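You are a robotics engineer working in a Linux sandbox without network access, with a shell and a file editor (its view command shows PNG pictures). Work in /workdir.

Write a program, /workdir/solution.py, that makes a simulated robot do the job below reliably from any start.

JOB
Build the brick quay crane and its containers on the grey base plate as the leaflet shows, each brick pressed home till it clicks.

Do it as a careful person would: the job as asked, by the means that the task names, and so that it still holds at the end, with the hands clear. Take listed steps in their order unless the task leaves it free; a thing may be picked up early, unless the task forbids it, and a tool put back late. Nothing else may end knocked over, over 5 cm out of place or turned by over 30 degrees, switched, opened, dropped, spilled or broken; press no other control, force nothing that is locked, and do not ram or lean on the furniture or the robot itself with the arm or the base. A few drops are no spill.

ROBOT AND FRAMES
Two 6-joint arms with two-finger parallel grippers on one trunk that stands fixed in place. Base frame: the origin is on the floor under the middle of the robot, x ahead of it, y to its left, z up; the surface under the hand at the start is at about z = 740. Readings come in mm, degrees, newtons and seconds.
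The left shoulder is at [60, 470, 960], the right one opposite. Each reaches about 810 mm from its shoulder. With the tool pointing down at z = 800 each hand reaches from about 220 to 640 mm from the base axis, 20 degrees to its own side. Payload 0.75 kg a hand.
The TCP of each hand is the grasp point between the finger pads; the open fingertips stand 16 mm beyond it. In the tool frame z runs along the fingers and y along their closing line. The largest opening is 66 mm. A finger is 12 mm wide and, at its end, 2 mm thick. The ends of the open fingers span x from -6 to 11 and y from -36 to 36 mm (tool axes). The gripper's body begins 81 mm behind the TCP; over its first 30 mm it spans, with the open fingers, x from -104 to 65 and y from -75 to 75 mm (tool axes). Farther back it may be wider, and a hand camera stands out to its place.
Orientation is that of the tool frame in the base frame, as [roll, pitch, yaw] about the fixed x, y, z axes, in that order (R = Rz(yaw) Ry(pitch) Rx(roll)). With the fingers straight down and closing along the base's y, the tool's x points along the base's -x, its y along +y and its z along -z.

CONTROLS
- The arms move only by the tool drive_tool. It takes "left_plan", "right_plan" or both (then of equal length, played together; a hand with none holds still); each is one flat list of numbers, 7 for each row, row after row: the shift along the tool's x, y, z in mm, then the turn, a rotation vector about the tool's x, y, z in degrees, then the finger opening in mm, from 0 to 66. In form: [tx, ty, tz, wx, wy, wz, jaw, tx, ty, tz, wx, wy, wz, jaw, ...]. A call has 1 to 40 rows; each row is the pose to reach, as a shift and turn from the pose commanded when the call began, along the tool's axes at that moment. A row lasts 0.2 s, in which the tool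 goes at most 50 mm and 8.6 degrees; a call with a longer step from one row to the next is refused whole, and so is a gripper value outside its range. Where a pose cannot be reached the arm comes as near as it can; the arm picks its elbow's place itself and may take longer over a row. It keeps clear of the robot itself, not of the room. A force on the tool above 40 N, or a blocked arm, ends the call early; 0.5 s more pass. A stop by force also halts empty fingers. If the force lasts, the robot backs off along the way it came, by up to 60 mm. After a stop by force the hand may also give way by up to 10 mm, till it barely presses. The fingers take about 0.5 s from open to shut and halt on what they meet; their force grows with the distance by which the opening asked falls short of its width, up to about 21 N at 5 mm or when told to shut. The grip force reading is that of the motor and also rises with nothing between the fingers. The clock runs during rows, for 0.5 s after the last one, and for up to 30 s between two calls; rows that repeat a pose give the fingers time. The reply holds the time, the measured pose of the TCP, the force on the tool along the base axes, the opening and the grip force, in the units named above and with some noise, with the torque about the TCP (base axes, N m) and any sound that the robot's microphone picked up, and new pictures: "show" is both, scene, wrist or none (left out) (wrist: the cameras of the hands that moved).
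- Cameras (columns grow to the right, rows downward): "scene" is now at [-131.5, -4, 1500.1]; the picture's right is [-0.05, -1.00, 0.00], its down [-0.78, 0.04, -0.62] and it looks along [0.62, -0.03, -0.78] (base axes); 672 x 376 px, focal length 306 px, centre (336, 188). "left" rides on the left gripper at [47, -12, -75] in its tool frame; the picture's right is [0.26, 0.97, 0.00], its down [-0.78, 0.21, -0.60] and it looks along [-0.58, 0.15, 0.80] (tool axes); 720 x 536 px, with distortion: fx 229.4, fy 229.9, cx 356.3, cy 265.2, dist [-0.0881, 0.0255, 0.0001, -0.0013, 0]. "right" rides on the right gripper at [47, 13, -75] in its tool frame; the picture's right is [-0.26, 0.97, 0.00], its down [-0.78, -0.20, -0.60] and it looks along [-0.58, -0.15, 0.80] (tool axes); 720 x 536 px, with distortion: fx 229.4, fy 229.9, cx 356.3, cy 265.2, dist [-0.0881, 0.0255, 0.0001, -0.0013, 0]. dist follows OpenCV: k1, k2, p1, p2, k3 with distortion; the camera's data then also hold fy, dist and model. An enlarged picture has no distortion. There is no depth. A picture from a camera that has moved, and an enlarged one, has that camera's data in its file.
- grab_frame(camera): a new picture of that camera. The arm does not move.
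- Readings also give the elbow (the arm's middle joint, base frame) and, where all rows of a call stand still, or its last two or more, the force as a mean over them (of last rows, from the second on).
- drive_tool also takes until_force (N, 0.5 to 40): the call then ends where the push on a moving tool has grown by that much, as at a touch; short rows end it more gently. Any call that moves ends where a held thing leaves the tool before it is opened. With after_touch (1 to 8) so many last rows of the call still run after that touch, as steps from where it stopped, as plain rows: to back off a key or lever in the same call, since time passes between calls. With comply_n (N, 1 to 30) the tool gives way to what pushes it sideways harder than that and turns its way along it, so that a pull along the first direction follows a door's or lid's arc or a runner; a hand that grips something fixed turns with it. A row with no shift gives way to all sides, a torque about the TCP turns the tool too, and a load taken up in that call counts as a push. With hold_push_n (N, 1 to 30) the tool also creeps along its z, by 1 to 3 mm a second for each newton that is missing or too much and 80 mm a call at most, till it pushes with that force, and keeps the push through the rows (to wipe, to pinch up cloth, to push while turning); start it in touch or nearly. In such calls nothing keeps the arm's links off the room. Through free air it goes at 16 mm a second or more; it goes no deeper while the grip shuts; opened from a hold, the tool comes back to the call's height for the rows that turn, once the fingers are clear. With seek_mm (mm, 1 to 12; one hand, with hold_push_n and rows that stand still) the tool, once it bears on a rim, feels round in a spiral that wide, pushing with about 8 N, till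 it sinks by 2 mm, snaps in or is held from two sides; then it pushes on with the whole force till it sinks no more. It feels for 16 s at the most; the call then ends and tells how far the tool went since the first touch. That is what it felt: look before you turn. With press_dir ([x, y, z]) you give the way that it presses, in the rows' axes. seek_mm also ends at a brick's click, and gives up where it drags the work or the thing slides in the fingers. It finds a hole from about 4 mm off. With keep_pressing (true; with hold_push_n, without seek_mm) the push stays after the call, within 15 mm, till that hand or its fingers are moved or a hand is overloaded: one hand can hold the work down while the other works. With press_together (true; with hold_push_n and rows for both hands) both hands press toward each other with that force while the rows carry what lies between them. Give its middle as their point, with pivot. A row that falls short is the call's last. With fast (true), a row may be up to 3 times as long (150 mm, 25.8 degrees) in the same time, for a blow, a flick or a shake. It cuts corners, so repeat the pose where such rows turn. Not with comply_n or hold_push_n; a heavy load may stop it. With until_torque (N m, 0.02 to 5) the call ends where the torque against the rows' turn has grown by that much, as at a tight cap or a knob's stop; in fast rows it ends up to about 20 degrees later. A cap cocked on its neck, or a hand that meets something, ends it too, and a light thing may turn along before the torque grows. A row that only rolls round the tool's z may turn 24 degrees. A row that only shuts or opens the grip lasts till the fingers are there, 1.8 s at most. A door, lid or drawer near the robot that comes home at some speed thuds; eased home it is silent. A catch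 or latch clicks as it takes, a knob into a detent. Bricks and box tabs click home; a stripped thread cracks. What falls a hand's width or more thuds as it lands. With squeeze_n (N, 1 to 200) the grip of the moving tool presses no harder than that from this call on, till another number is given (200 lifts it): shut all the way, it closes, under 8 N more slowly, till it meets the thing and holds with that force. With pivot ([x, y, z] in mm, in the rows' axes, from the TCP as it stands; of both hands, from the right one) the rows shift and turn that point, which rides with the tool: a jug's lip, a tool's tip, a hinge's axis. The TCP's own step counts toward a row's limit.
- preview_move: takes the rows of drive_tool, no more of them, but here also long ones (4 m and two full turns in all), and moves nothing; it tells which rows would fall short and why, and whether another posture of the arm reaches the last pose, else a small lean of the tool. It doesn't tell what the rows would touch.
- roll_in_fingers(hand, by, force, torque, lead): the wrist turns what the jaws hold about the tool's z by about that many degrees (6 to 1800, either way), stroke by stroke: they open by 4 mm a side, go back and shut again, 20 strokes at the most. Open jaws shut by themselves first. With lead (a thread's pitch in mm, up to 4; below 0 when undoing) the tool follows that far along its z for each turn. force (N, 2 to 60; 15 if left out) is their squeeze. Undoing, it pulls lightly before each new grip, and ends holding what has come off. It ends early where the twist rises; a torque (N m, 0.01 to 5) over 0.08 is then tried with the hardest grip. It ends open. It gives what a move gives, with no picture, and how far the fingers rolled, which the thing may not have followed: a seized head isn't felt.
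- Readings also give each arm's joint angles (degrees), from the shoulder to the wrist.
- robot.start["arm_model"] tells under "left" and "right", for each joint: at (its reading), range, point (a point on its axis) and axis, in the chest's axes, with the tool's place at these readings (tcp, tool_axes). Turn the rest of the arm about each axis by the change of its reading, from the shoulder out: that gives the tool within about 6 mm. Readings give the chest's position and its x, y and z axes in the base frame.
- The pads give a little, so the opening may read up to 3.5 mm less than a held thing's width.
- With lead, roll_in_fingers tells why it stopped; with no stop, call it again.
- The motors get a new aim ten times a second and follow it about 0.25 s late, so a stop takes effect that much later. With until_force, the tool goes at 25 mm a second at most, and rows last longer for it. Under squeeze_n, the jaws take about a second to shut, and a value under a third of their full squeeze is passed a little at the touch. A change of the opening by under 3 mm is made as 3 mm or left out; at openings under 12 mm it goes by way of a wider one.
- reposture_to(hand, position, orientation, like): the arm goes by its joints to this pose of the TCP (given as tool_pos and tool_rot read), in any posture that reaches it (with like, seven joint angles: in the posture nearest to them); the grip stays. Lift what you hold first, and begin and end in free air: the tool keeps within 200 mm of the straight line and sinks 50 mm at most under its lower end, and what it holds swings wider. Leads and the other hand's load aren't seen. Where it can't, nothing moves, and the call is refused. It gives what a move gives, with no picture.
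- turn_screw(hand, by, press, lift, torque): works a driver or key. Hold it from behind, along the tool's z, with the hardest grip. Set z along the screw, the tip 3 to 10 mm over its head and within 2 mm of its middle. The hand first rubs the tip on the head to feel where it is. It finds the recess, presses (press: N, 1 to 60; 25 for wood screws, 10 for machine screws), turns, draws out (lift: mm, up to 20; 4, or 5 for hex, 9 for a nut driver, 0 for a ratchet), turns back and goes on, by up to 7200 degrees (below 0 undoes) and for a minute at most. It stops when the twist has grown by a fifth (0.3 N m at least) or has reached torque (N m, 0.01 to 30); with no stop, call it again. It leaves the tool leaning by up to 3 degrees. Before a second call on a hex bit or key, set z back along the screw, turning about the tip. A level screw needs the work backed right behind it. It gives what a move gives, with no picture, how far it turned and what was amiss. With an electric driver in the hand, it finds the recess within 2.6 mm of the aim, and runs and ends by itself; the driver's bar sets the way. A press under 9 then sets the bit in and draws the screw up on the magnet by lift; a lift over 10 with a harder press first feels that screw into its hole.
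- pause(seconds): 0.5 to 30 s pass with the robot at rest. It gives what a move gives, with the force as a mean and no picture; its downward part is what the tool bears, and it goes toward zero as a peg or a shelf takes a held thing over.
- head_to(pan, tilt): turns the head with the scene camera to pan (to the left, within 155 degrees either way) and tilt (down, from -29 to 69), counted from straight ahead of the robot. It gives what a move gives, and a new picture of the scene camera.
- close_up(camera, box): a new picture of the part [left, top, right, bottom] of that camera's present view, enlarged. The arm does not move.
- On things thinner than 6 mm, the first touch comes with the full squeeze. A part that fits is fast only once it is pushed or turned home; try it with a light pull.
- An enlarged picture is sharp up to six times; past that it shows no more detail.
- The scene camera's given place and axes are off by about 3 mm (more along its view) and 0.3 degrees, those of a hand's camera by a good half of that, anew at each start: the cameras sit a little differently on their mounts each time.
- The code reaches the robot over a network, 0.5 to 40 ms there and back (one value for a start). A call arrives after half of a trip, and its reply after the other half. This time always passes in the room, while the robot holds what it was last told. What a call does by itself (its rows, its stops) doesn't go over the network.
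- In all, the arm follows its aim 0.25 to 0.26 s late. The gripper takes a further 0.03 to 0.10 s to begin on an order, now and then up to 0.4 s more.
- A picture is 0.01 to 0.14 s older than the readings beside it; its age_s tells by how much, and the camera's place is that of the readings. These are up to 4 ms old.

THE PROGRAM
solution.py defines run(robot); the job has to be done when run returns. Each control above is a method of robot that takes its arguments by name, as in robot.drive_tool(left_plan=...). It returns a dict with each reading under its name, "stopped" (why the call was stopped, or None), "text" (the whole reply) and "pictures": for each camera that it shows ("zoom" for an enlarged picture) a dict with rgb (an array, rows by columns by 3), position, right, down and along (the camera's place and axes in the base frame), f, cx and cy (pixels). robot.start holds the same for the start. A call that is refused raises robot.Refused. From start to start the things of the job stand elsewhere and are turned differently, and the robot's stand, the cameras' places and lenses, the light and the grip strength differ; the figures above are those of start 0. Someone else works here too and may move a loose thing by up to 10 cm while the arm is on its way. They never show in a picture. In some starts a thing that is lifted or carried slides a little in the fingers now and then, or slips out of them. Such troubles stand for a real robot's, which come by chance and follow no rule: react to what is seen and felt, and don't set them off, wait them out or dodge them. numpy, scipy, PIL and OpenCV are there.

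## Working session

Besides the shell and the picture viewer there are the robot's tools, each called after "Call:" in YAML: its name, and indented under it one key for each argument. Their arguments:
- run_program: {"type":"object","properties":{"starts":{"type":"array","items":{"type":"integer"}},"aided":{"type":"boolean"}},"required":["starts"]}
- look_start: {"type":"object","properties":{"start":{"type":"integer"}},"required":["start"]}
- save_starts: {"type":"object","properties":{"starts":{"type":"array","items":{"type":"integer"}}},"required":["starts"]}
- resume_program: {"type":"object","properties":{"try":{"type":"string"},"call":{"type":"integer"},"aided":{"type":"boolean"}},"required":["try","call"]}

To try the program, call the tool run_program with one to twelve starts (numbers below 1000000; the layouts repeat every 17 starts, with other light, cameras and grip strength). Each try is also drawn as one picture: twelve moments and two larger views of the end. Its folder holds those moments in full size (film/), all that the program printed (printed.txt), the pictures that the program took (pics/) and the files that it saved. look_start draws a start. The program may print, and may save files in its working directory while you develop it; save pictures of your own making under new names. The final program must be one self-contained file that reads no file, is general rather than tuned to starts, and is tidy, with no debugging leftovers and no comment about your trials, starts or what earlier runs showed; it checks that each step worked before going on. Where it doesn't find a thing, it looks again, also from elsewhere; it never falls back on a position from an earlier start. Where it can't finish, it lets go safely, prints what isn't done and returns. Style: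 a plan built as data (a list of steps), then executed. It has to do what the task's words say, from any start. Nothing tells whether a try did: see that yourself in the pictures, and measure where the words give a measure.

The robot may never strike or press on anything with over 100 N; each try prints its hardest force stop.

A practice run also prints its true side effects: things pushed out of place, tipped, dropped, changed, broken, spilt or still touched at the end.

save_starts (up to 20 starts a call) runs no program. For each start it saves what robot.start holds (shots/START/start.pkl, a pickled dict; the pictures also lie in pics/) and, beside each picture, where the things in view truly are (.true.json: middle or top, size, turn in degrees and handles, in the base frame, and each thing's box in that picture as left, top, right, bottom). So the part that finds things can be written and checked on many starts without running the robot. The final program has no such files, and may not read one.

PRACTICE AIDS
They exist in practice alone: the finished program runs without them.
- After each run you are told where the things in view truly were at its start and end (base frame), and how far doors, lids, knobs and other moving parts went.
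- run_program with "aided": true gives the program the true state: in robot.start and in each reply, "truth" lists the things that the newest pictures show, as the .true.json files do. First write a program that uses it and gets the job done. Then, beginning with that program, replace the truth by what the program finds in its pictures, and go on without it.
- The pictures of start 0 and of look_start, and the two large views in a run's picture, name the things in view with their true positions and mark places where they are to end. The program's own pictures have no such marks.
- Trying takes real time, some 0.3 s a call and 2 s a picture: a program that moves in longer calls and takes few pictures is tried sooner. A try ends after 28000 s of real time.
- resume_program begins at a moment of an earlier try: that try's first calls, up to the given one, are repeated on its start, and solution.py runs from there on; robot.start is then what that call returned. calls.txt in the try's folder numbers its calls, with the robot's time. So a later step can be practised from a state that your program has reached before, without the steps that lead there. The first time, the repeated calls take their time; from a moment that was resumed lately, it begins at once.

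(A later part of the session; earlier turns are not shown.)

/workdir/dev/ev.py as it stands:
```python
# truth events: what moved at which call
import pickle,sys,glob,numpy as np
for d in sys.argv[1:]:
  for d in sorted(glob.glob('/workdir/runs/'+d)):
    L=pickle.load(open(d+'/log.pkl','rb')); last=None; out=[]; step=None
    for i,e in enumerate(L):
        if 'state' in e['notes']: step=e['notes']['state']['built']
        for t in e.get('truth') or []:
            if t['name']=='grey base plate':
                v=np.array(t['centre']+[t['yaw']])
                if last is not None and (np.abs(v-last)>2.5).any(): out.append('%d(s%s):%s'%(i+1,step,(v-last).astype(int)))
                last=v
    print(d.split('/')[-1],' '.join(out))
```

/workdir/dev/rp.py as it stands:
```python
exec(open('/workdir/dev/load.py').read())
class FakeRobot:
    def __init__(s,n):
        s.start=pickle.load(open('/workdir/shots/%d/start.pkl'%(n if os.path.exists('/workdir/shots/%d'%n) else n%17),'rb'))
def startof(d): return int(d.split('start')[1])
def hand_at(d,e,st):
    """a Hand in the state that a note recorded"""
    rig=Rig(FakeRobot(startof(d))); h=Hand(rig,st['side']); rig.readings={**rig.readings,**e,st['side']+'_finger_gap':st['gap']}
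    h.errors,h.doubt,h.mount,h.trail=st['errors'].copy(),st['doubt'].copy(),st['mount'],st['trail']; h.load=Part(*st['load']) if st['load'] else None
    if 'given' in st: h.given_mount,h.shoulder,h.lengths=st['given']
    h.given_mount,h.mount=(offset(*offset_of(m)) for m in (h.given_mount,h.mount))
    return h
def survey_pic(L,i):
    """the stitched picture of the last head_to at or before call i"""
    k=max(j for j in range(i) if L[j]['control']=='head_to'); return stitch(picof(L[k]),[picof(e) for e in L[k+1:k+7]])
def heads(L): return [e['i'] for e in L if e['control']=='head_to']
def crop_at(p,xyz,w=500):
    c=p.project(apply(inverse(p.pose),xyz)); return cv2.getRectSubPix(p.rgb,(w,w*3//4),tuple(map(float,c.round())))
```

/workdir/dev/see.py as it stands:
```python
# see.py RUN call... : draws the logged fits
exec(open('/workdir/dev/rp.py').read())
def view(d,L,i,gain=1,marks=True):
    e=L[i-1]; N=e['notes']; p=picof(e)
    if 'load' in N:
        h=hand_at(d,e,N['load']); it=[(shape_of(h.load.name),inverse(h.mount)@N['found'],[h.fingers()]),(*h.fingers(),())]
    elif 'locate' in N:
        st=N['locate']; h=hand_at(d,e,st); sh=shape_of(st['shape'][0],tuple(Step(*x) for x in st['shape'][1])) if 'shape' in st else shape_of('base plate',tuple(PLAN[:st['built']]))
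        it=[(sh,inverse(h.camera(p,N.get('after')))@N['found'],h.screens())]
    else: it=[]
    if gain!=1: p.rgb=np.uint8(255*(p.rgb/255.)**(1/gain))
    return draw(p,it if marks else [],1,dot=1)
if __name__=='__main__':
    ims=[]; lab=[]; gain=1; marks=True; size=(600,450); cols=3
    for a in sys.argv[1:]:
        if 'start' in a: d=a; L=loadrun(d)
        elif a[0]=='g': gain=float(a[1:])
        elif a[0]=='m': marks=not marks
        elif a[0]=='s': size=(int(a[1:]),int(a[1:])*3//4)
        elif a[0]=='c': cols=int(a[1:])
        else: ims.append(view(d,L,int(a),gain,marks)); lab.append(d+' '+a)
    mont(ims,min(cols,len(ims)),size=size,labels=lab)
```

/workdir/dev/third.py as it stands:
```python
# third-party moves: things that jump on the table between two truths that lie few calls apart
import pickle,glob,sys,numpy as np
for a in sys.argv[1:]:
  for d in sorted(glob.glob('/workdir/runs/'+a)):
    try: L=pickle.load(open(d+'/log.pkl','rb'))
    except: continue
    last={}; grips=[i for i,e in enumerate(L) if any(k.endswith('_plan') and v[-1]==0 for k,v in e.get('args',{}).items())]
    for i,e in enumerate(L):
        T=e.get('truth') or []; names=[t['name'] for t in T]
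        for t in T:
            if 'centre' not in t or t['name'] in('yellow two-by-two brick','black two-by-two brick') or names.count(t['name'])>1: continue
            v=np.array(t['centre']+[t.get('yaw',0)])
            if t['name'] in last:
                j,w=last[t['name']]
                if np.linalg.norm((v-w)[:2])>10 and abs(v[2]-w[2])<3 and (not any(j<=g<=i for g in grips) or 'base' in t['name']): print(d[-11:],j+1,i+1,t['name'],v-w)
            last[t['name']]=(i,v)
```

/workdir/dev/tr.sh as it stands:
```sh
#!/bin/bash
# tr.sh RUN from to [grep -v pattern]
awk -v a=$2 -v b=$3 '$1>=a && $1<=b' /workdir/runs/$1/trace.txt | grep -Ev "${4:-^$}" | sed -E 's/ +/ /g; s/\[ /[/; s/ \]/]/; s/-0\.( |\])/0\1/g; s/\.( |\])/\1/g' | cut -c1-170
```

Call:
run_program:
  starts: [38,41,43,44,45,31,35,49]
  aided: true

```text
start 38: the program ran to its end; ended at 1289 s after 709 calls; force stops 0; side effects: none; picture: runs/022_start38/film.png
truly, at the start (base frame, mm): grey base plate middle [511.0, -122.0, 745.0], turned -58.0 degrees; red two-by-four brick middle [577.0, -286.0, 752.0], turned 88.0 degrees; blue two-by-four brick middle [343.0, -72.0, 752.0], turned -68.0 degrees; black round brick middle [627.0, 137.0, 752.0], turned -139.0 degrees; black two-by-two brick middle [345.0, -199.0, 752.0], turned -66.0 degrees; black two-by-two brick middle [312.0, -256.0, 752.0], turned 10.0 degrees; green two-by-four brick middle [330.0, 170.0, 752.0], turned -68.0 degrees; white two-by-three brick middle [341.0, 86.0, 752.0], turned 1.0 degrees; yellow two-by-two brick middle [576.0, 23.0, 752.0], turned -9.0 degrees; yellow two-by-two brick middle [455.0, -282.0, 752.0], turned 95.0 degrees; yellow two-by-two brick middle [276.0, -70.0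, 752.0], turned -144.0 degrees; yellow two-by-two brick middle [564.0, -436.0, 752.0], turned -26.0 degrees; yellow two-by-ten building plate middle [441.0, 158.0, 745.0], turned -114.0 degrees; blue two-by-two brick middle [307.0, -353.0, 752.0], turned -145.0 degrees; red two-by-two brick middle [528.0, 99.0, 752.0], turned 175.0 degrees; clear blue two-by-two brick middle [456.0, -382.0, 752.0], turned 112.0 degrees
truly, at the end (base frame, mm): grey base plate middle [491.0, -142.0, 745.0], turned -55.0 degrees; red two-by-four brick middle [438.0, -121.0, 758.0], turned -55.0 degrees; blue two-by-four brick middle [492.0, -200.0, 758.0], turned 125.0 degrees; black round brick middle [561.0, -201.0, 758.0], turned 31.0 degrees; black two-by-two brick middle [481.0, -72.0, 758.0], turned -55.0 degrees; black two-by-two brick middle [536.0, -150.0, 758.0], turned 35.0 degrees; green two-by-four brick middle [447.0, -134.0, 777.0], turned 125.0 degrees; white two-by-three brick middle [488.0, -193.0, 777.0], turned 125.0 degrees; yellow two-by-two brick middle [536.0, -151.0, 797.0], turned -145.0 degrees; yellow two-by-two brick middle [481.0, -72.0, 777.0], turned 125.0 degrees; yellow two-by-two brick middle [536.0, -151.0, 777.0], turned 125.0 degrees; yellow two-by-two brick middle [481.0, -72.0, 796.0], turned -55.0 degrees; yellow two-by-ten building plate middle [517.0, -124.0, 809.0], turned 125.0 degrees; blue two-by-two brick middle [481.0, -72.0, 822.0], turned 35.0 degrees; red two-by-two brick middle [508.0, -111.0, 822.0], turned -55.0 degrees; clear blue two-by-two brick middle [536.0, -151.0, 822.0], turned 35.0 degrees
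panel 2, black bollard: the black bollard is not where it was
built 19 heard {'click': 19, 'pop': 0, 'thud': 0} calls 709 {'taps': 103, 'pics': 293, 'surveys': 4, 'pushes': 1, 'picks': 29} real 1748

start 41: the program ran to its end; ended at 1421 s after 776 calls; force stops 0; side effects: none; picture: runs/022_start41/film.png
truly, at the start (base frame, mm): grey base plate middle [386.0, -108.0, 745.0], turned -173.0 degrees; red two-by-four brick middle [508.0, -216.0, 752.0], turned 5.0 degrees; blue two-by-four brick middle [354.0, -242.0, 752.0], turned 71.0 degrees; black round brick middle [284.0, 188.0, 752.0], turned 170.0 degrees; black two-by-two brick middle [537.0, -101.0, 752.0], turned 35.0 degrees; black two-by-two brick middle [582.0, -272.0, 752.0], turned -120.0 degrees; green two-by-four brick middle [311.0, 368.0, 752.0], turned 8.0 degrees; white two-by-three brick middle [337.0, 1.0, 752.0], turned 30.0 degrees; yellow two-by-two brick middle [678.0, 166.0, 752.0], turned -156.0 degrees; yellow two-by-two brick middle [440.0, -214.0, 752.0], turned -92.0 degrees; yellow two-by-two brick middle [413.0, 86.0, 752.0], turned 74.0 degrees; yellow two-by-two brick middle [507.0, -378.0, 752.0], turned -102.0 degrees; yellow two-by-ten building plate middle [396.0, 250.0, 745.0], turned -12.0 degrees; blue two-by-two brick middle [406.0, -336.0, 752.0], turned -122.0 degrees; red two-by-two brick middle [555.0, 201.0, 752.0], turned -146.0 degrees; clear blue two-by-two brick middle [500.0, -286.0, 752.0], turned 115.0 degrees
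truly, at the end (base frame, mm): grey base plate middle [384.0, -110.0, 745.0], turned -172.0 degrees; red two-by-four brick middle [426.0, -72.0, 758.0], turned -171.0 degrees; blue two-by-four brick middle [331.0, -86.0, 758.0], turned -171.0 degrees; black round brick middle [300.0, -147.0, 758.0], turned -179.0 degrees; black two-by-two brick middle [357.0, -147.0, 758.0], turned -172.0 degrees; black two-by-two brick middle [452.0, -133.0, 758.0], turned 99.0 degrees; green two-by-four brick middle [411.0, -74.0, 777.0], turned 9.0 degrees; white two-by-three brick middle [339.0, -85.0, 777.0], turned -171.0 degrees; yellow two-by-two brick middle [357.0, -147.0, 797.0], turned -172.0 degrees; yellow two-by-two brick middle [452.0, -133.0, 777.0], turned 9.0 degrees; yellow two-by-two brick middle [452.0, -132.0, 797.0], turned -171.0 degrees; yellow two-by-two brick middle [357.0, -147.0, 777.0], turned 8.0 degrees; yellow two-by-ten building plate middle [388.0, -142.0, 809.0], turned 8.0 degrees; blue two-by-two brick middle [452.0, -132.0, 822.0], turned 8.0 degrees; red two-by-two brick middle [404.0, -139.0, 822.0], turned -82.0 degrees; clear blue two-by-two brick middle [357.0, -146.0, 822.0], turned -81.0 degrees
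panel 2, red 2x4: the red 2x4 is not where it was
built 19 heard {'click': 20, 'pop': 1, 'thud': 0} calls 776 {'taps': 126, 'pics': 322, 'surveys': 3, 'pushes': 2, 'picks': 29} real 1989

start 43: the program ran to its end; ended at 1012 s after 579 calls; force stops 0; side effects: none; picture: runs/022_start43/film.png
truly, at the start (base frame, mm): grey base plate middle [400.0, -276.0, 745.0], turned 93.0 degrees; red two-by-four brick middle [299.0, -374.0, 752.0], turned 63.0 degrees; blue two-by-four brick middle [280.0, -494.0, 752.0], turned -72.0 degrees; black round brick middle [413.0, 195.0, 752.0], turned 118.0 degrees; black two-by-two brick middle [297.0, 143.0, 752.0], turned 66.0 degrees; black two-by-two brick middle [493.0, -443.0, 752.0], turned -171.0 degrees; green two-by-four brick middle [285.0, -120.0, 752.0], turned 163.0 degrees; white two-by-three brick middle [355.0, -33.0, 752.0], turned -135.0 degrees; yellow two-by-two brick middle [284.0, 54.0, 752.0], turned -151.0 degrees; yellow two-by-two brick middle [526.0, -332.0, 752.0], turned 174.0 degrees; yellow two-by-two brick middle [360.0, -539.0, 752.0], turned -52.0 degrees; yellow two-by-two brick middle [307.0, -303.0, 752.0], turned 163.0 degrees; yellow two-by-ten building plate middle [430.0, 3.0, 745.0], turned -85.0 degrees; blue two-by-two brick middle [548.0, -233.0, 752.0], turned 155.0 degrees; red two-by-two brick middle [489.0, -176.0, 752.0], turned 1.0 degrees; clear blue two-by-two brick middle [418.0, -457.0, 752.0], turned 21.0 degrees
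truly, at the end (base frame, mm): grey base plate middle [392.0, -279.0, 745.0], turned 94.0 degrees; red two-by-four brick middle [357.0, -234.0, 758.0], turned 94.0 degrees; blue two-by-four brick middle [363.0, -329.0, 758.0], turned 94.0 degrees; black round brick middle [422.0, -366.0, 758.0], turned 58.0 degrees; black two-by-two brick middle [426.0, -309.0, 758.0], turned 4.0 degrees; black two-by-two brick middle [420.0, -213.0, 758.0], turned 4.0 degrees; green two-by-four brick middle [358.0, -250.0, 777.0], turned -86.0 degrees; white two-by-three brick middle [363.0, -321.0, 777.0], turned 94.0 degrees; yellow two-by-two brick middle [426.0, -309.0, 797.0], turned 4.0 degrees; yellow two-by-two brick middle [426.0, -309.0, 777.0], turned -176.0 degrees; yellow two-by-two brick middle [420.0, -213.0, 797.0], turned -176.0 degrees; yellow two-by-two brick middle [420.0, -213.0, 777.0], turned -86.0 degrees; yellow two-by-ten building plate middle [424.0, -277.0, 809.0], turned 94.0 degrees; blue two-by-two brick middle [419.0, -213.0, 822.0], turned 4.0 degrees; red two-by-two brick middle [423.0, -261.0, 822.0], turned -86.0 degrees; clear blue two-by-two brick middle [426.0, -309.0, 822.0], turned -86.0 degrees
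built 19 heard {'click': 20, 'pop': 1, 'thud': 0} calls 579 {'taps': 82, 'pics': 240, 'surveys': 2, 'pushes': 2, 'picks': 22} real 1520

start 44: the program ran to its end; ended at 1316 s after 689 calls; force stops 0; side effects: none; picture: runs/022_start44/film.png
truly, at the start (base frame, mm): grey base plate middle [453.0, -17.0, 745.0], turned 95.0 degrees; red two-by-four brick middle [601.0, 45.0, 752.0], turned 59.0 degrees; blue two-by-four brick middle [417.0, -231.0, 752.0], turned -67.0 degrees; black round brick middle [713.0, 234.0, 752.0], turned 151.0 degrees; black two-by-two brick middle [341.0, 115.0, 752.0], turned 11.0 degrees; black two-by-two brick middle [546.0, -261.0, 752.0], turned -11.0 degrees; green two-by-four brick middle [385.0, 333.0, 752.0], turned 151.0 degrees; white two-by-three brick middle [555.0, 203.0, 752.0], turned 94.0 degrees; yellow two-by-two brick middle [521.0, -182.0, 752.0], turned 15.0 degrees; yellow two-by-two brick middle [550.0, -60.0, 752.0], turned -157.0 degrees; yellow two-by-two brick middle [358.0, -106.0, 752.0], turned 75.0 degrees; yellow two-by-two brick middle [336.0, -19.0, 752.0], turned 172.0 degrees; yellow two-by-ten building plate middle [488.0, 226.0, 745.0], turned -100.0 degrees; blue two-by-two brick middle [616.0, -168.0, 752.0], turned 85.0 degrees; red two-by-two brick middle [614.0, 200.0, 752.0], turned 141.0 degrees; clear blue two-by-two brick middle [612.0, -71.0, 752.0], turned -26.0 degrees
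truly, at the end (base frame, mm): grey base plate middle [453.0, -11.0, 745.0], turned 95.0 degrees; red two-by-four brick middle [417.0, 34.0, 758.0], turned -85.0 degrees; blue two-by-four brick middle [426.0, -62.0, 758.0], turned 95.0 degrees; black round brick middle [485.0, -96.0, 758.0], turned -129.0 degrees; black two-by-two brick middle [479.0, 56.0, 758.0], turned -85.0 degrees; black two-by-two brick middle [488.0, -40.0, 758.0], turned -85.0 degrees; green two-by-four brick middle [418.0, 18.0, 777.0], turned -85.0 degrees; white two-by-three brick middle [425.0, -54.0, 777.0], turned 95.0 degrees; yellow two-by-two brick middle [479.0, 56.0, 796.0], turned -85.0 degrees; yellow two-by-two brick middle [488.0, -40.0, 797.0], turned -175.0 degrees; yellow two-by-two brick middle [488.0, -40.0, 777.0], turned 5.0 degrees; yellow two-by-two brick middle [479.0, 56.0, 777.0], turned 95.0 degrees; yellow two-by-ten building plate middle [485.0, -8.0, 809.0], turned 95.0 degrees; blue two-by-two brick middle [479.0, 56.0, 822.0], turned -175.0 degrees; red two-by-two brick middle [483.0, 8.0, 822.0], turned 95.0 degrees; clear blue two-by-two brick middle [488.0, -40.0, 822.0], turned -175.0 degrees
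panel 7, yellow beam: the base plate is not where it was
built 19 heard {'click': 19, 'pop': 0, 'thud': 0} calls 689 {'taps': 98, 'pics': 275, 'surveys': 3, 'pushes': 2, 'picks': 27} real 1764

start 45: the program ran to its end; ended at 939 s after 559 calls; force stops 0; side effects: none; picture: runs/022_start45/film.png
truly, at the start (base frame, mm): grey base plate middle [401.0, -273.0, 745.0], turned 90.0 degrees; red two-by-four brick middle [301.0, -250.0, 752.0], turned 131.0 degrees; blue two-by-four brick middle [395.0, -459.0, 752.0], turned 86.0 degrees; black round brick middle [433.0, -143.0, 752.0], turned 59.0 degrees; black two-by-two brick middle [526.0, -320.0, 752.0], turned 2.0 degrees; black two-by-two brick middle [291.0, -604.0, 752.0], turned 141.0 degrees; green two-by-four brick middle [510.0, 32.0, 752.0], turned 87.0 degrees; white two-by-three brick middle [487.0, -239.0, 752.0], turned -79.0 degrees; yellow two-by-two brick middle [501.0, -393.0, 752.0], turned 45.0 degrees; yellow two-by-two brick middle [481.0, -485.0, 752.0], turned -125.0 degrees; yellow two-by-two brick middle [327.0, -546.0, 752.0], turned 175.0 degrees; yellow two-by-two brick middle [460.0, -602.0, 752.0], turned -146.0 degrees; yellow two-by-ten building plate middle [397.0, -10.0, 745.0], turned -84.0 degrees; blue two-by-two brick middle [382.0, -614.0, 752.0], turned 41.0 degrees; red two-by-two brick middle [666.0, -109.0, 752.0], turned 101.0 degrees; clear blue two-by-two brick middle [331.0, -403.0, 752.0], turned -89.0 degrees
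truly, at the end (base frame, mm): grey base plate middle [405.0, -270.0, 745.0], turned 93.0 degrees; red two-by-four brick middle [371.0, -223.0, 758.0], turned -87.0 degrees; blue two-by-four brick middle [376.0, -319.0, 758.0], turned -87.0 degrees; black round brick middle [433.0, -357.0, 758.0], turned -3.0 degrees; black two-by-two brick middle [435.0, -204.0, 758.0], turned -87.0 degrees; black two-by-two brick middle [439.0, -300.0, 758.0], turned 93.0 degrees; green two-by-four brick middle [372.0, -239.0, 777.0], turned 93.0 degrees; white two-by-three brick middle [375.0, -311.0, 777.0], turned 92.0 degrees; yellow two-by-two brick middle [435.0, -204.0, 777.0], turned -87.0 degrees; yellow two-by-two brick middle [439.0, -300.0, 777.0], turned -177.0 degrees; yellow two-by-two brick middle [435.0, -204.0, 796.0], turned 3.0 degrees; yellow two-by-two brick middle [439.0, -300.0, 797.0], turned 93.0 degrees; yellow two-by-ten building plate middle [437.0, -268.0, 809.0], turned 93.0 degrees; blue two-by-two brick middle [435.0, -204.0, 822.0], turned -87.0 degrees; red two-by-two brick middle [437.0, -252.0, 822.0], turned 3.0 degrees; clear blue two-by-two brick middle [439.0, -300.0, 822.0], turned -177.0 degrees
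panel 2, red 2x4: the red 2x4 is not where it was
built 19 heard {'click': 19, 'pop': 0, 'thud': 0} calls 559 {'taps': 79, 'pics': 241, 'surveys': 3, 'pushes': 1, 'picks': 22} real 1459

start 31: the program ran to its end; ended at 1066 s after 602 calls; force stops 0; side effects: none; picture: runs/022_start31/film.png
truly, at the start (base frame, mm): grey base plate middle [446.0, -225.0, 745.0], turned 92.0 degrees; red two-by-four brick middle [628.0, -479.0, 752.0], turned 62.0 degrees; blue two-by-four brick middle [357.0, -230.0, 752.0], turned -90.0 degrees; black round brick middle [600.0, 93.0, 752.0], turned 145.0 degrees; black two-by-two brick middle [545.0, -100.0, 752.0], turned 107.0 degrees; black two-by-two brick middle [467.0, -480.0, 752.0], turned -132.0 degrees; green two-by-four brick middle [356.0, 42.0, 752.0], turned 83.0 degrees; white two-by-three brick middle [411.0, 120.0, 752.0], turned 56.0 degrees; yellow two-by-two brick middle [457.0, 213.0, 752.0], turned 44.0 degrees; yellow two-by-two brick middle [559.0, -457.0, 752.0], turned -41.0 degrees; yellow two-by-two brick middle [537.0, -323.0, 752.0], turned -77.0 degrees; yellow two-by-two brick middle [604.0, -285.0, 752.0], turned 142.0 degrees; yellow two-by-ten building plate middle [472.0, 44.0, 745.0], turned -92.0 degrees; blue two-by-two brick middle [385.0, -515.0, 752.0], turned -150.0 degrees; red two-by-two brick middle [545.0, 11.0, 752.0], turned -1.0 degrees; clear blue two-by-two brick middle [493.0, -555.0, 752.0], turned 130.0 degrees
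truly, at the end (base frame, mm): grey base plate middle [444.0, -229.0, 745.0], turned 92.0 degrees; red two-by-four brick middle [411.0, -182.0, 758.0], turned -88.0 degrees; blue two-by-four brick middle [414.0, -278.0, 758.0], turned 92.0 degrees; black round brick middle [471.0, -316.0, 758.0], turned -109.0 degrees; black two-by-two brick middle [477.0, -260.0, 758.0], turned -178.0 degrees; black two-by-two brick middle [474.0, -164.0, 758.0], turned 92.0 degrees; green two-by-four brick middle [411.0, -198.0, 777.0], turned -88.0 degrees; white two-by-three brick middle [413.0, -270.0, 777.0], turned -88.0 degrees; yellow two-by-two brick middle [477.0, -260.0, 796.0], turned -88.0 degrees; yellow two-by-two brick middle [474.0, -164.0, 796.0], turned -178.0 degrees; yellow two-by-two brick middle [474.0, -164.0, 777.0], turned 92.0 degrees; yellow two-by-two brick middle [477.0, -260.0, 777.0], turned -178.0 degrees; yellow two-by-ten building plate middle [476.0, -228.0, 809.0], turned 92.0 degrees; blue two-by-two brick middle [474.0, -164.0, 822.0], turned 92.0 degrees; red two-by-two brick middle [476.0, -212.0, 822.0], turned 92.0 degrees; clear blue two-by-two brick middle [477.0, -260.0, 822.0], turned 2.0 degrees
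built 19 heard {'click': 19, 'pop': 0, 'thud': 0} calls 602 {'taps': 86, 'pics': 243, 'surveys': 2, 'pushes': 1, 'picks': 24} real 1526

start 35: the program ran to its end; ended at 1207 s after 647 calls; force stops 0; side effects: none; picture: runs/022_start35/film.png
truly, at the start (base frame, mm): grey base plate middle [401.0, -73.0, 745.0], turned 90.0 degrees; red two-by-four brick middle [297.0, -269.0, 752.0], turned 80.0 degrees; blue two-by-four brick middle [441.0, -257.0, 752.0], turned -90.0 degrees; black round brick middle [547.0, 134.0, 752.0], turned -115.0 degrees; black two-by-two brick middle [431.0, 241.0, 752.0], turned -169.0 degrees; black two-by-two brick middle [485.0, 21.0, 752.0], turned -167.0 degrees; green two-by-four brick middle [335.0, 189.0, 752.0], turned 85.0 degrees; white two-by-three brick middle [308.0, 59.0, 752.0], turned -93.0 degrees; yellow two-by-two brick middle [641.0, 120.0, 752.0], turned 15.0 degrees; yellow two-by-two brick middle [530.0, -345.0, 752.0], turned -17.0 degrees; yellow two-by-two brick middle [378.0, -324.0, 752.0], turned 31.0 degrees; yellow two-by-two brick middle [314.0, -80.0, 752.0], turned 6.0 degrees; yellow two-by-ten building plate middle [534.0, -81.0, 745.0], turned 134.0 degrees; blue two-by-two brick middle [506.0, -220.0, 752.0], turned -14.0 degrees; red two-by-two brick middle [498.0, 160.0, 752.0], turned -108.0 degrees; clear blue two-by-two brick middle [376.0, -205.0, 752.0], turned -69.0 degrees
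truly, at the end (base frame, mm): grey base plate middle [406.0, -74.0, 745.0], turned 90.0 degrees; red two-by-four brick middle [374.0, -27.0, 758.0], turned 90.0 degrees; blue two-by-four brick middle [375.0, -123.0, 758.0], turned 90.0 degrees; black round brick middle [431.0, -162.0, 758.0], turned -111.0 degrees; black two-by-two brick middle [439.0, -106.0, 758.0], turned 0.0 degrees; black two-by-two brick middle [438.0, -10.0, 758.0], turned -180.0 degrees; green two-by-four brick middle [374.0, -43.0, 777.0], turned -90.0 degrees; white two-by-three brick middle [375.0, -115.0, 777.0], turned -90.0 degrees; yellow two-by-two brick middle [438.0, -106.0, 797.0], turned 0.0 degrees; yellow two-by-two brick middle [438.0, -10.0, 797.0], turned -180.0 degrees; yellow two-by-two brick middle [439.0, -106.0, 777.0], turned 0.0 degrees; yellow two-by-two brick middle [438.0, -10.0, 777.0], turned -90.0 degrees; yellow two-by-ten building plate middle [438.0, -74.0, 809.0], turned 90.0 degrees; blue two-by-two brick middle [438.0, -10.0, 822.0], turned -180.0 degrees; red two-by-two brick middle [438.0, -58.0, 822.0], turned 90.0 degrees; clear blue two-by-two brick middle [438.0, -106.0, 822.0], turned -180.0 degrees
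built 19 heard {'click': 19, 'pop': 0, 'thud': 0} calls 647 {'taps': 90, 'pics': 255, 'surveys': 2, 'pushes': 1, 'picks': 27} real 1657

start 49: the program ran to its end; ended at 987 s after 579 calls; force stops 0; side effects: none; picture: runs/022_start49/film.png
truly, at the start (base frame, mm): grey base plate middle [401.0, -173.0, 745.0], turned 90.0 degrees; red two-by-four brick middle [516.0, -209.0, 752.0], turned 160.0 degrees; blue two-by-four brick middle [507.0, -455.0, 752.0], turned 27.0 degrees; black round brick middle [266.0, -67.0, 752.0], turned -42.0 degrees; black two-by-two brick middle [329.0, 41.0, 752.0], turned 105.0 degrees; black two-by-two brick middle [485.0, -523.0, 752.0], turned -177.0 degrees; green two-by-four brick middle [375.0, 248.0, 752.0], turned -133.0 degrees; white two-by-three brick middle [587.0, 23.0, 752.0], turned 26.0 degrees; yellow two-by-two brick middle [583.0, -286.0, 752.0], turned 63.0 degrees; yellow two-by-two brick middle [522.0, -18.0, 752.0], turned -68.0 degrees; yellow two-by-two brick middle [407.0, -475.0, 752.0], turned 169.0 degrees; yellow two-by-two brick middle [335.0, -352.0, 752.0], turned 62.0 degrees; yellow two-by-ten building plate middle [400.0, 57.0, 745.0], turned -83.0 degrees; blue two-by-two brick middle [512.0, -119.0, 752.0], turned 77.0 degrees; red two-by-two brick middle [316.0, 176.0, 752.0], turned 20.0 degrees; clear blue two-by-two brick middle [478.0, -361.0, 752.0], turned 55.0 degrees
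truly, at the end (base frame, mm): grey base plate middle [401.0, -176.0, 745.0], turned 91.0 degrees; red two-by-four brick middle [368.0, -128.0, 758.0], turned -89.0 degrees; blue two-by-four brick middle [370.0, -224.0, 758.0], turned -89.0 degrees; black round brick middle [427.0, -263.0, 758.0], turned 73.0 degrees; black two-by-two brick middle [432.0, -111.0, 758.0], turned -89.0 degrees; black two-by-two brick middle [434.0, -207.0, 758.0], turned -179.0 degrees; green two-by-four brick middle [368.0, -144.0, 777.0], turned -89.0 degrees; white two-by-three brick middle [370.0, -216.0, 777.0], turned -89.0 degrees; yellow two-by-two brick middle [434.0, -207.0, 777.0], turned 91.0 degrees; yellow two-by-two brick middle [434.0, -207.0, 797.0], turned 91.0 degrees; yellow two-by-two brick middle [431.0, -111.0, 797.0], turned 1.0 degrees; yellow two-by-two brick middle [431.0, -111.0, 777.0], turned -89.0 degrees; yellow two-by-ten building plate middle [433.0, -175.0, 809.0], turned 91.0 degrees; blue two-by-two brick middle [431.0, -111.0, 822.0], turned -89.0 degrees; red two-by-two brick middle [432.0, -159.0, 822.0], turned -89.0 degrees; clear blue two-by-two brick middle [433.0, -207.0, 822.0], turned -89.0 degrees
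panel 4, green 2x4: the green 2x4 is not where it was
built 19 heard {'click': 19, 'pop': 0, 'thud': 0} calls 579 {'taps': 82, 'pics': 247, 'surveys': 3, 'pushes': 1, 'picks': 23} real 1539
```

View /workdir/runs/022_start43/film.png

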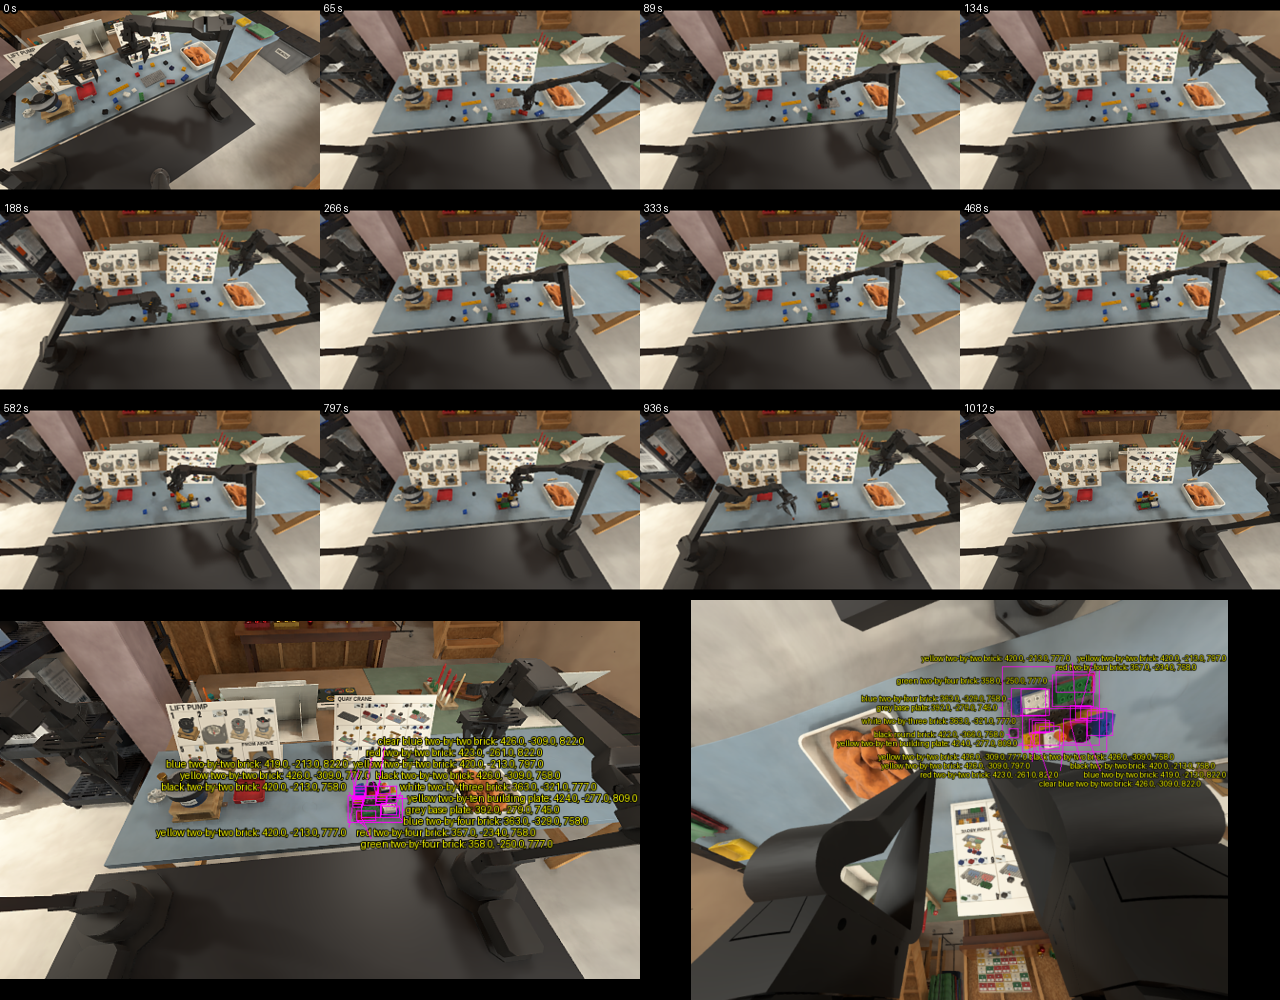

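```bash
cd /workdir; cp -r src src_v22; python3 dev/pr.py '022*' | cut -c1-330; python3 dev/ev.py '022*'; python3 dev/third.py '022*'; grep -n "pop\|!!!!" runs/022*/trace.txt | cut -c1-160; ls runs/022_start43/film | head -30
```

```text
red 2x4       taps 2.5 max 5 click at {20: 5, 26: 3} fail [] push []
blue 2x4      taps 2.8 max 5 click at {20: 3, 26: 5} fail [] push []
black bollard taps 3.6 max 7 click at {10: 7, 15: 1} fail [] push []
black 2x2     taps 2.3 max 4 click at {12: 13, 20: 3} fail [] push []
green 2x4     taps 3.2 max 6 click at {20: 7, 26: 1} fail [] push []
white 2x3     taps 2.6 max 4 click at {20: 8} fail [] push []
yellow 2x2    taps 2.8 max 5 click at {12: 16, 20: 15} fail ['0.37'] push []
yellow beam   taps 2.4 max 3 click at {} fail ['0.26', '0.36', '0.13', '0.42', '0.20', '0.06', '0.36', '0.43', '0.28'] push [(21.0, False), (21.0, False), (21.0, True), (21.0, False), (14.0, True), (21.0, False), (21.0, True), (21.0, False), (21.0, True), (21.0, False), (21.0, True), (21.0, True), (21.0, False), (21.0, False), (
blue 2x2      taps 2.8 max 3 click at {12: 7} fail ['0.55'] push [(14.0, True)]
red 2x2       taps 3.2 max 5 click at {12: 4, 20: 4} fail [] push []
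clear 2x2     taps 2.2 max 3 click at {12: 1, 20: 7} fail [] push []
white roof    taps 3.5 max 8 click at {12: 6, 20: 2} fail [] push []
blue slope    taps 2.4 max 3 click at {12: 5, 20: 3} fail [] push []
black drum    taps 2.4 max 3 click at {12: 3, 20: 5} fail [] push []
orange lamp   taps 4.8 max 10 click at {10: 7} fail ['0.47', '0.40'] push [(14.0, True)]
[(0, 65, 67), (0.2, 58, 64), (0.4, 18, 23), (0.6, 0, 0), (0.8, 0, 0), (1, 0, 0)]
022_start31 
022_start35 300(s9):[4 5 0 0]
022_start38 279(s7):[ 3 -3  0  0] 379(s11):[-20 -14   0   1]
022_start41 172(s3):[0 4 0 1]
022_start43 
022_start44 
022_start45 106(s2):[3 0 0 1]
022_start49 
022_start38 78 79 black round brick [ 37. -45.   0.   2.]
022_start38 378 379 grey base plate [-20. -14.   0.   1.]
022_start41 23 24 red two-by-four brick [20. 52.  0. -1.]
022_start45 25 26 red two-by-four brick [-6. 41.  0.  2.]
runs/022_start38/trace.txt:98:  80 !!!! pick the black bollard is not where it was
runs/022_start41/trace.txt:35:  25 !!!! pick the red 2x4 is not where it was
runs/022_start41/trace.txt:519: 498       >> ['heard: pop, click, click']
runs/022_start43/trace.txt:386: 354       >> ['heard: click, pop']
runs/022_start44/trace.txt:436: 423 !!!! push_home the base plate is not where it was
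runs/022_start45/trace.txt:29:  27 !!!! pick the red 2x4 is not where it was
runs/022_start49/trace.txt:188: 170 !!!! pick the green 2x4 is not where it was
00_0s.png
01_65s.png
02_89s.png
03_134s.png
04_188s.png
05_266s.png
06_333s.png
07_468s.png
08_582s.png
09_797s.png
10_936s.png
11_1012s.png
```

```bash
cd /workdir && dev/tr.sh 022_start41 478 502 "locate|load"; echo; dev/tr.sh 022_start43 340 392 "load"; echo; dev/tr.sh 022_start44 402 445 load
```

```text
 480 descend miss [-0.1 -0.2 1] Fz 3.80
 482 grip 30.30
 484 fit_on right
 488 rel [1.7 1.2 40.8 -0.3 0.5 -0.4] miss 2.15
 489 descend miss [-0.5 -0.8 -1.5] Fz 0.20
 491 rel [0.9 0.8 2.3 0.1 -0.3 0.2] miss 1.19
 492 descend miss [0.4 1.2 0.7] Fz 2.60
 494 rel [-0.3 -1 4.2 -0.3 0.2 0] miss 1.07
 495 descend miss [0.6 0.6 0.2] Fz 1.90
 497 rel [-0.2 -0.1 3.4 0 0.1 -0.1] miss 0.20
 498 >> ['heard: pop, click, click']
 498 press 12 moved [0 -0.3 -3.3] F [-5.4 -4.3 12.2]
 499 press 0 moved [-0.5 -0.2 -0.1] F [2.6 1.8 0.7]
 501 fitted True
 501 == STEP 13 red 2x2 t=932
 501 pick left red 2x2 [556.9 203.7 123.8] lean 0 roll 0 twist -0 open 48 cost 2.7

 340 rel [0 0 3.1 0 0.1 0] miss 0.06
 342 fitted False
 342 push_home
 344 locate 0.54 1995 [-0.1 -0.4 0.1 0.2 -0.1 0.1]
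 345 descend miss [0.5 -0.8 1.2] Fz 3.50
 346 press 14 moved [-0.2 -0.5 -2.4] F [5.7 3.5 15.3]
 347 press 21 moved [0.2 -0.1 -0.2] F [ 1 1.1 23.3]
 348 press 0 moved [-0.2 0.2 0.1] F [-4.5 -2.2 1.8]
 351 locate 0.61 1854 [0.1 0.2 0.2 0.1 -0.1 0]
 352 descend miss [1.7 -0.1 1.5] Fz 7.60
 353 press 14 moved [-0.6 -0.2 -2.4] F [2.3 1.1 14.4]
 354 >> ['heard: click, pop']
 354 press 21 moved [0.2 -0.3 -0.9] F [ 4.3 2.5 21.7]
 355 press 0 moved [-0.1 0.2 0.1] F [0.6 0.9 4.5]
 358 locate 0.62 1971 [-0.1 0.1 -0.1 0 -0.1 0.3]
 359 descend miss [-0.2 -0.2 -0.5] Fz 1.70
 360 press 14 moved [0.3 -0.6 -0.7] F [ 5.7 3.5 17.6]
 361 >> ['heard: click']
 361 press 21 moved [0 -0.1 -0.2] F [ 0 0.1 24.1]
 362 press 0 moved [-0.2 0.2 0.1] F [-2 -0.7 3.5]
 363 pushed True
 363 == STEP 12 blue 2x2 t=641
 363 pick right blue 2x2 [550.4 -232.4 64.7] lean 0 roll 0 twist -0 open 48 cost 0.0
 366 locate 0.71 229 [0.1 1.1 0.3 -0.1 -0.2 -0.4]
 367 descend miss [-0.7 -0.4 -0.7] Fz 3.10
 368 locate 0.72 229 [-0.4 -0.1 0.3 -0.2 -0.3 0.4]
 369 grip 30.40
 371 fit_on right
 374 locate 0.79 1431 [0.3 -0.3 0 0 -0.1 0]
 375 rel [1 1 31.2 -0.5 -0.1 -0.1] miss 1.44
 376 descend miss [1.1 0.8 0.7] Fz 1.80
 377 locate 0.78 1253 [0 0.4 0 0 -0.1 0]
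 378 rel [-0.8 1.1 4.3 0.1 0.2 0] miss 1.34
 379 descend miss [0.7 -0.4 0.7] Fz 5.60
 380 locate 0.77 1233 [-0.2 0.1 -0.2 0 0 0]
 381 rel [0.3 1 4.3 0.3 0.2 0] miss 1.04
 382 descend miss [-0.2 0 0.4] Fz 3.30
 383 locate 0.77 1220 [0.2 0 0.1 0 -0.1 0]
 384 rel [-0.5 0.2 4.1 0.4 0.2 -0.1] miss 0.55
 385 press 12 moved [-0.5 -0.4 -3.8] F [5.4 4.2 11.9]
 386 press 20 moved [0.1 -0.1 -0.2] F [-0.3 -0.9 21.5]
 387 press 0 moved [-0.1 0.2 0.1] F [-1.7 -1.4 3.2]
 388 locate 0.77 1203 [-0.2 0 0.1 0 0 0]
 389 rel [-0.1 -0.1 0.2 0.4 0 0.2] miss 0.19
 391 fitted False
 391 push_home

 402 descend miss [0.6 -0.7 -0.2] Fz 4.40
 403 locate 0.80 1134 [0.6 0.7 -0.2 0 0.1 0]
 404 rel [-0.2 -0.2 3.8 0.4 0 -0.2] miss 0.36
 405 press 12 moved [-0.4 0 -0.6] F [5.1 -6.6 12.7]
 406 press 20 moved [0.1 0.2 -1.6] F [ 10.6 -10.4 23.3]
 407 press 0 moved [-0.2 -0.1 0] F [4.4 -4.7 1.7]
 408 locate 0.81 1142 [-0.2 -0.2 -0.1 0 0.1 0.1]
 409 rel [-0.3 -0.2 1.7 0.4 0.8 -0.1] miss 0.37
 411 fitted False
 411 push_home
 413 locate 0.53 2271 [-0.6 -0.6 0.2 -0.1 0 -0.1]
 414 descend miss [0.7 -0.9 1] Fz 4.80
 415 press 14 moved [0.4 0 -2.3] F [ 11.4 -11.7 18.2]
 416 press 21 moved [0.1 0 -0.1] F [ 13.7 -13.1 27.3]
 417 press 0 moved [-0.3 -0.1 0.1] F [-7.1 6.1 3.1]
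 423 locate 0.00 0 [0 0 0 0 0 0]
 423 locate 0.00 0 [0 0 0 0 0 0]
 423 !!!! push_home the base plate is not where it was
 433 survey plate [451.8 -8.7 -85.1] loose 7 built 11
 433 == STEP 11 yellow beam t=813
 433 push_home
 435 locate 0.67 1715 [1.4 0.1 0.3 0 -0.3 0.1]
 436 descend miss [1.4 0.4 -0.7] Fz 2.70
 437 press 14 moved [0.4 -0.2 -0.1] F [-8 8.1 16]
 438 press 21 moved [0.1 0.2 0] F [-11.7 11.4 22.6]
 439 press 0 moved [-0.6 0.1 0] F [-4 3.3 3.7]
 443 locate 0.58 2617 [-1.1 0.1 -0.2 0.1 0 -0.2]
 444 descend miss [2.3 0.7 1] Fz 2.00
 445 >> ['heard: click']
 445 press 14 moved [0.6 -0.1 -1.1] F [ 8.1 9 19.3]
```

```bash
cd /workdir && dev/tr.sh 022_start44 417 424; grep -n "calibrated" runs/022_start44/trace.txt; python3 dev/see.py s600 022_start44 413 423 435 443; python3 - <<'E'
import pickle,numpy as np
L=pickle.load(open('/workdir/runs/022_start44/log.pkl','rb'))
for i,e in enumerate(L):
    N=e['notes']
    if 'locate' in N and N['locate']['shape'][0]=='base plate' and 330<i<450: print(i+1,N['locate']['side'],N['locate']['expected'][:3,3].round(1),N['found'][:3,3].round(1),[t['centre'] for t in e.get('truth',[]) if 'base' in t['name']],N['after'].round(1))
E
```

```text
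 417 press 0 moved [-0.3 -0.1 0.1] F [-7.1 6.1 3.1]
 423 locate 0.00 0 [0 0 0 0 0 0]
 423 locate 0.00 0 [0 0 0 0 0 0]
 423 !!!! push_home the base plate is not where it was
23:  21  calibrated [ 0.  -0.1  0.   0.2 -0.1  1.5 -3.   2.5 -0.1] mount [ 0.8 -0.2  1.2]
84:  70  calibrated [-0.5 -0.  -0.3  1.2 -0.5  0.7 -7.4  5.3  0. ] mount [ 1.3 -0.5 -2.2]
342 left [452.3  -9.5 740. ] [452.4  -9.5 740. ] [[454.0, -14.0, 745.0]] [-0.1 -0.  -0.   0.3 -0.5  1.3 -4.1  3.4 -0.2]
345 left [452.4  -9.5 740. ] [452.4  -9.5 740. ] [[454.0, -14.0, 745.0]] [-0.1 -0.  -0.   0.3 -0.5  1.4 -4.1  3.4 -0.2]
348 left [452.4  -9.5 740. ] [452.4  -9.6 739.9] [[454.0, -14.0, 745.0]] [-0.1 -0.  -0.1  0.3 -0.5  1.4 -4.1  3.4 -0.2]
351 left [452.4  -9.6 740. ] [452.3  -9.6 740.1] [[454.0, -14.0, 745.0]] [-0.1 -0.  -0.   0.3 -0.5  1.3 -4.1  3.4 -0.2]
354 left [452.3  -9.6 740. ] [452.2 -10.1 740. ] [[454.0, -14.0, 745.0]] [-0.1 -0.  -0.1  0.3 -0.5  1.3 -4.1  3.4 -0.2]
370 right [452.2 -10.1 740. ] [450.4  -9.2 739.7] [[453.0, -13.0, 745.0]] [-0.6 -0.1 -0.4  1.4 -0.4  0.7 -7.6  5.  -0.9]
373 right [450.4  -9.2 740. ] [450.7  -9.5 739.7] [[453.0, -13.0, 745.0]] [-0.6 -0.1 -0.4  1.4 -0.4  0.7 -7.6  5.  -0.9]
376 right [450.7  -9.5 740. ] [451.6  -8.3 740. ] [[454.0, -12.0, 745.0]] [-0.6 -0.1 -0.4  1.4 -0.4  0.7 -7.7  4.9 -0.9]
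394 left [451.6  -8.3 740. ] [451.6  -8.1 739.9] [[453.0, -13.0, 745.0]] [-0.1 -0.  -0.1  0.3 -0.4  1.3 -4.1  3.4 -0.3]
397 left [451.6  -8.1 740. ] [451.5  -8.1 739.8] [[453.0, -13.0, 745.0]] [-0.1 -0.  -0.1  0.3 -0.5  1.3 -4.1  3.4 -0.3]
400 left [451.5  -8.1 740. ] [451.8  -8.3 740. ] [[453.0, -13.0, 745.0]] [-0.1 -0.  -0.1  0.3 -0.5  1.3 -4.1  3.4 -0.3]
403 left [451.8  -8.3 740. ] [452.5  -8.8 739.8] [[454.0, -13.0, 745.0]] [-0.1 -0.  -0.1  0.3 -0.5  1.3 -4.2  3.5 -0.3]
408 left [452.5  -8.8 740. ] [452.3  -8.6 739.9] [[454.0, -13.0, 745.0]] [-0.1 -0.  -0.1  0.2 -0.5  1.3 -4.2  3.5 -0.3]
413 left [452.3  -8.6 740. ] [451.6  -8.1 740.2] [[453.0, -12.0, 745.0]] [-0.1 -0.  -0.1  0.2 -0.5  1.3 -4.2  3.5 -0.3]
423 right [451.6  -8.1 740. ] [451.6  -8.1 740. ] [[454.0, -13.0, 745.0]] [-0.6 -0.1 -0.4  1.4 -0.4  0.7 -7.7  4.9 -0.9]
435 left [451.8  -8.7 740. ] [452.  -10.1 740.3] [[454.0, -13.0, 745.0]] [-0.1 -0.  -0.1  0.3 -0.4  1.3 -4.2  3.5 -0.3]
443 right [452.  -10.1 740. ] [452.1  -8.9 739.8] [[454.0, -14.0, 745.0]] [-0.6 -0.1 -0.4  1.4 -0.4  0.7 -7.7  4.9 -0.9]
```

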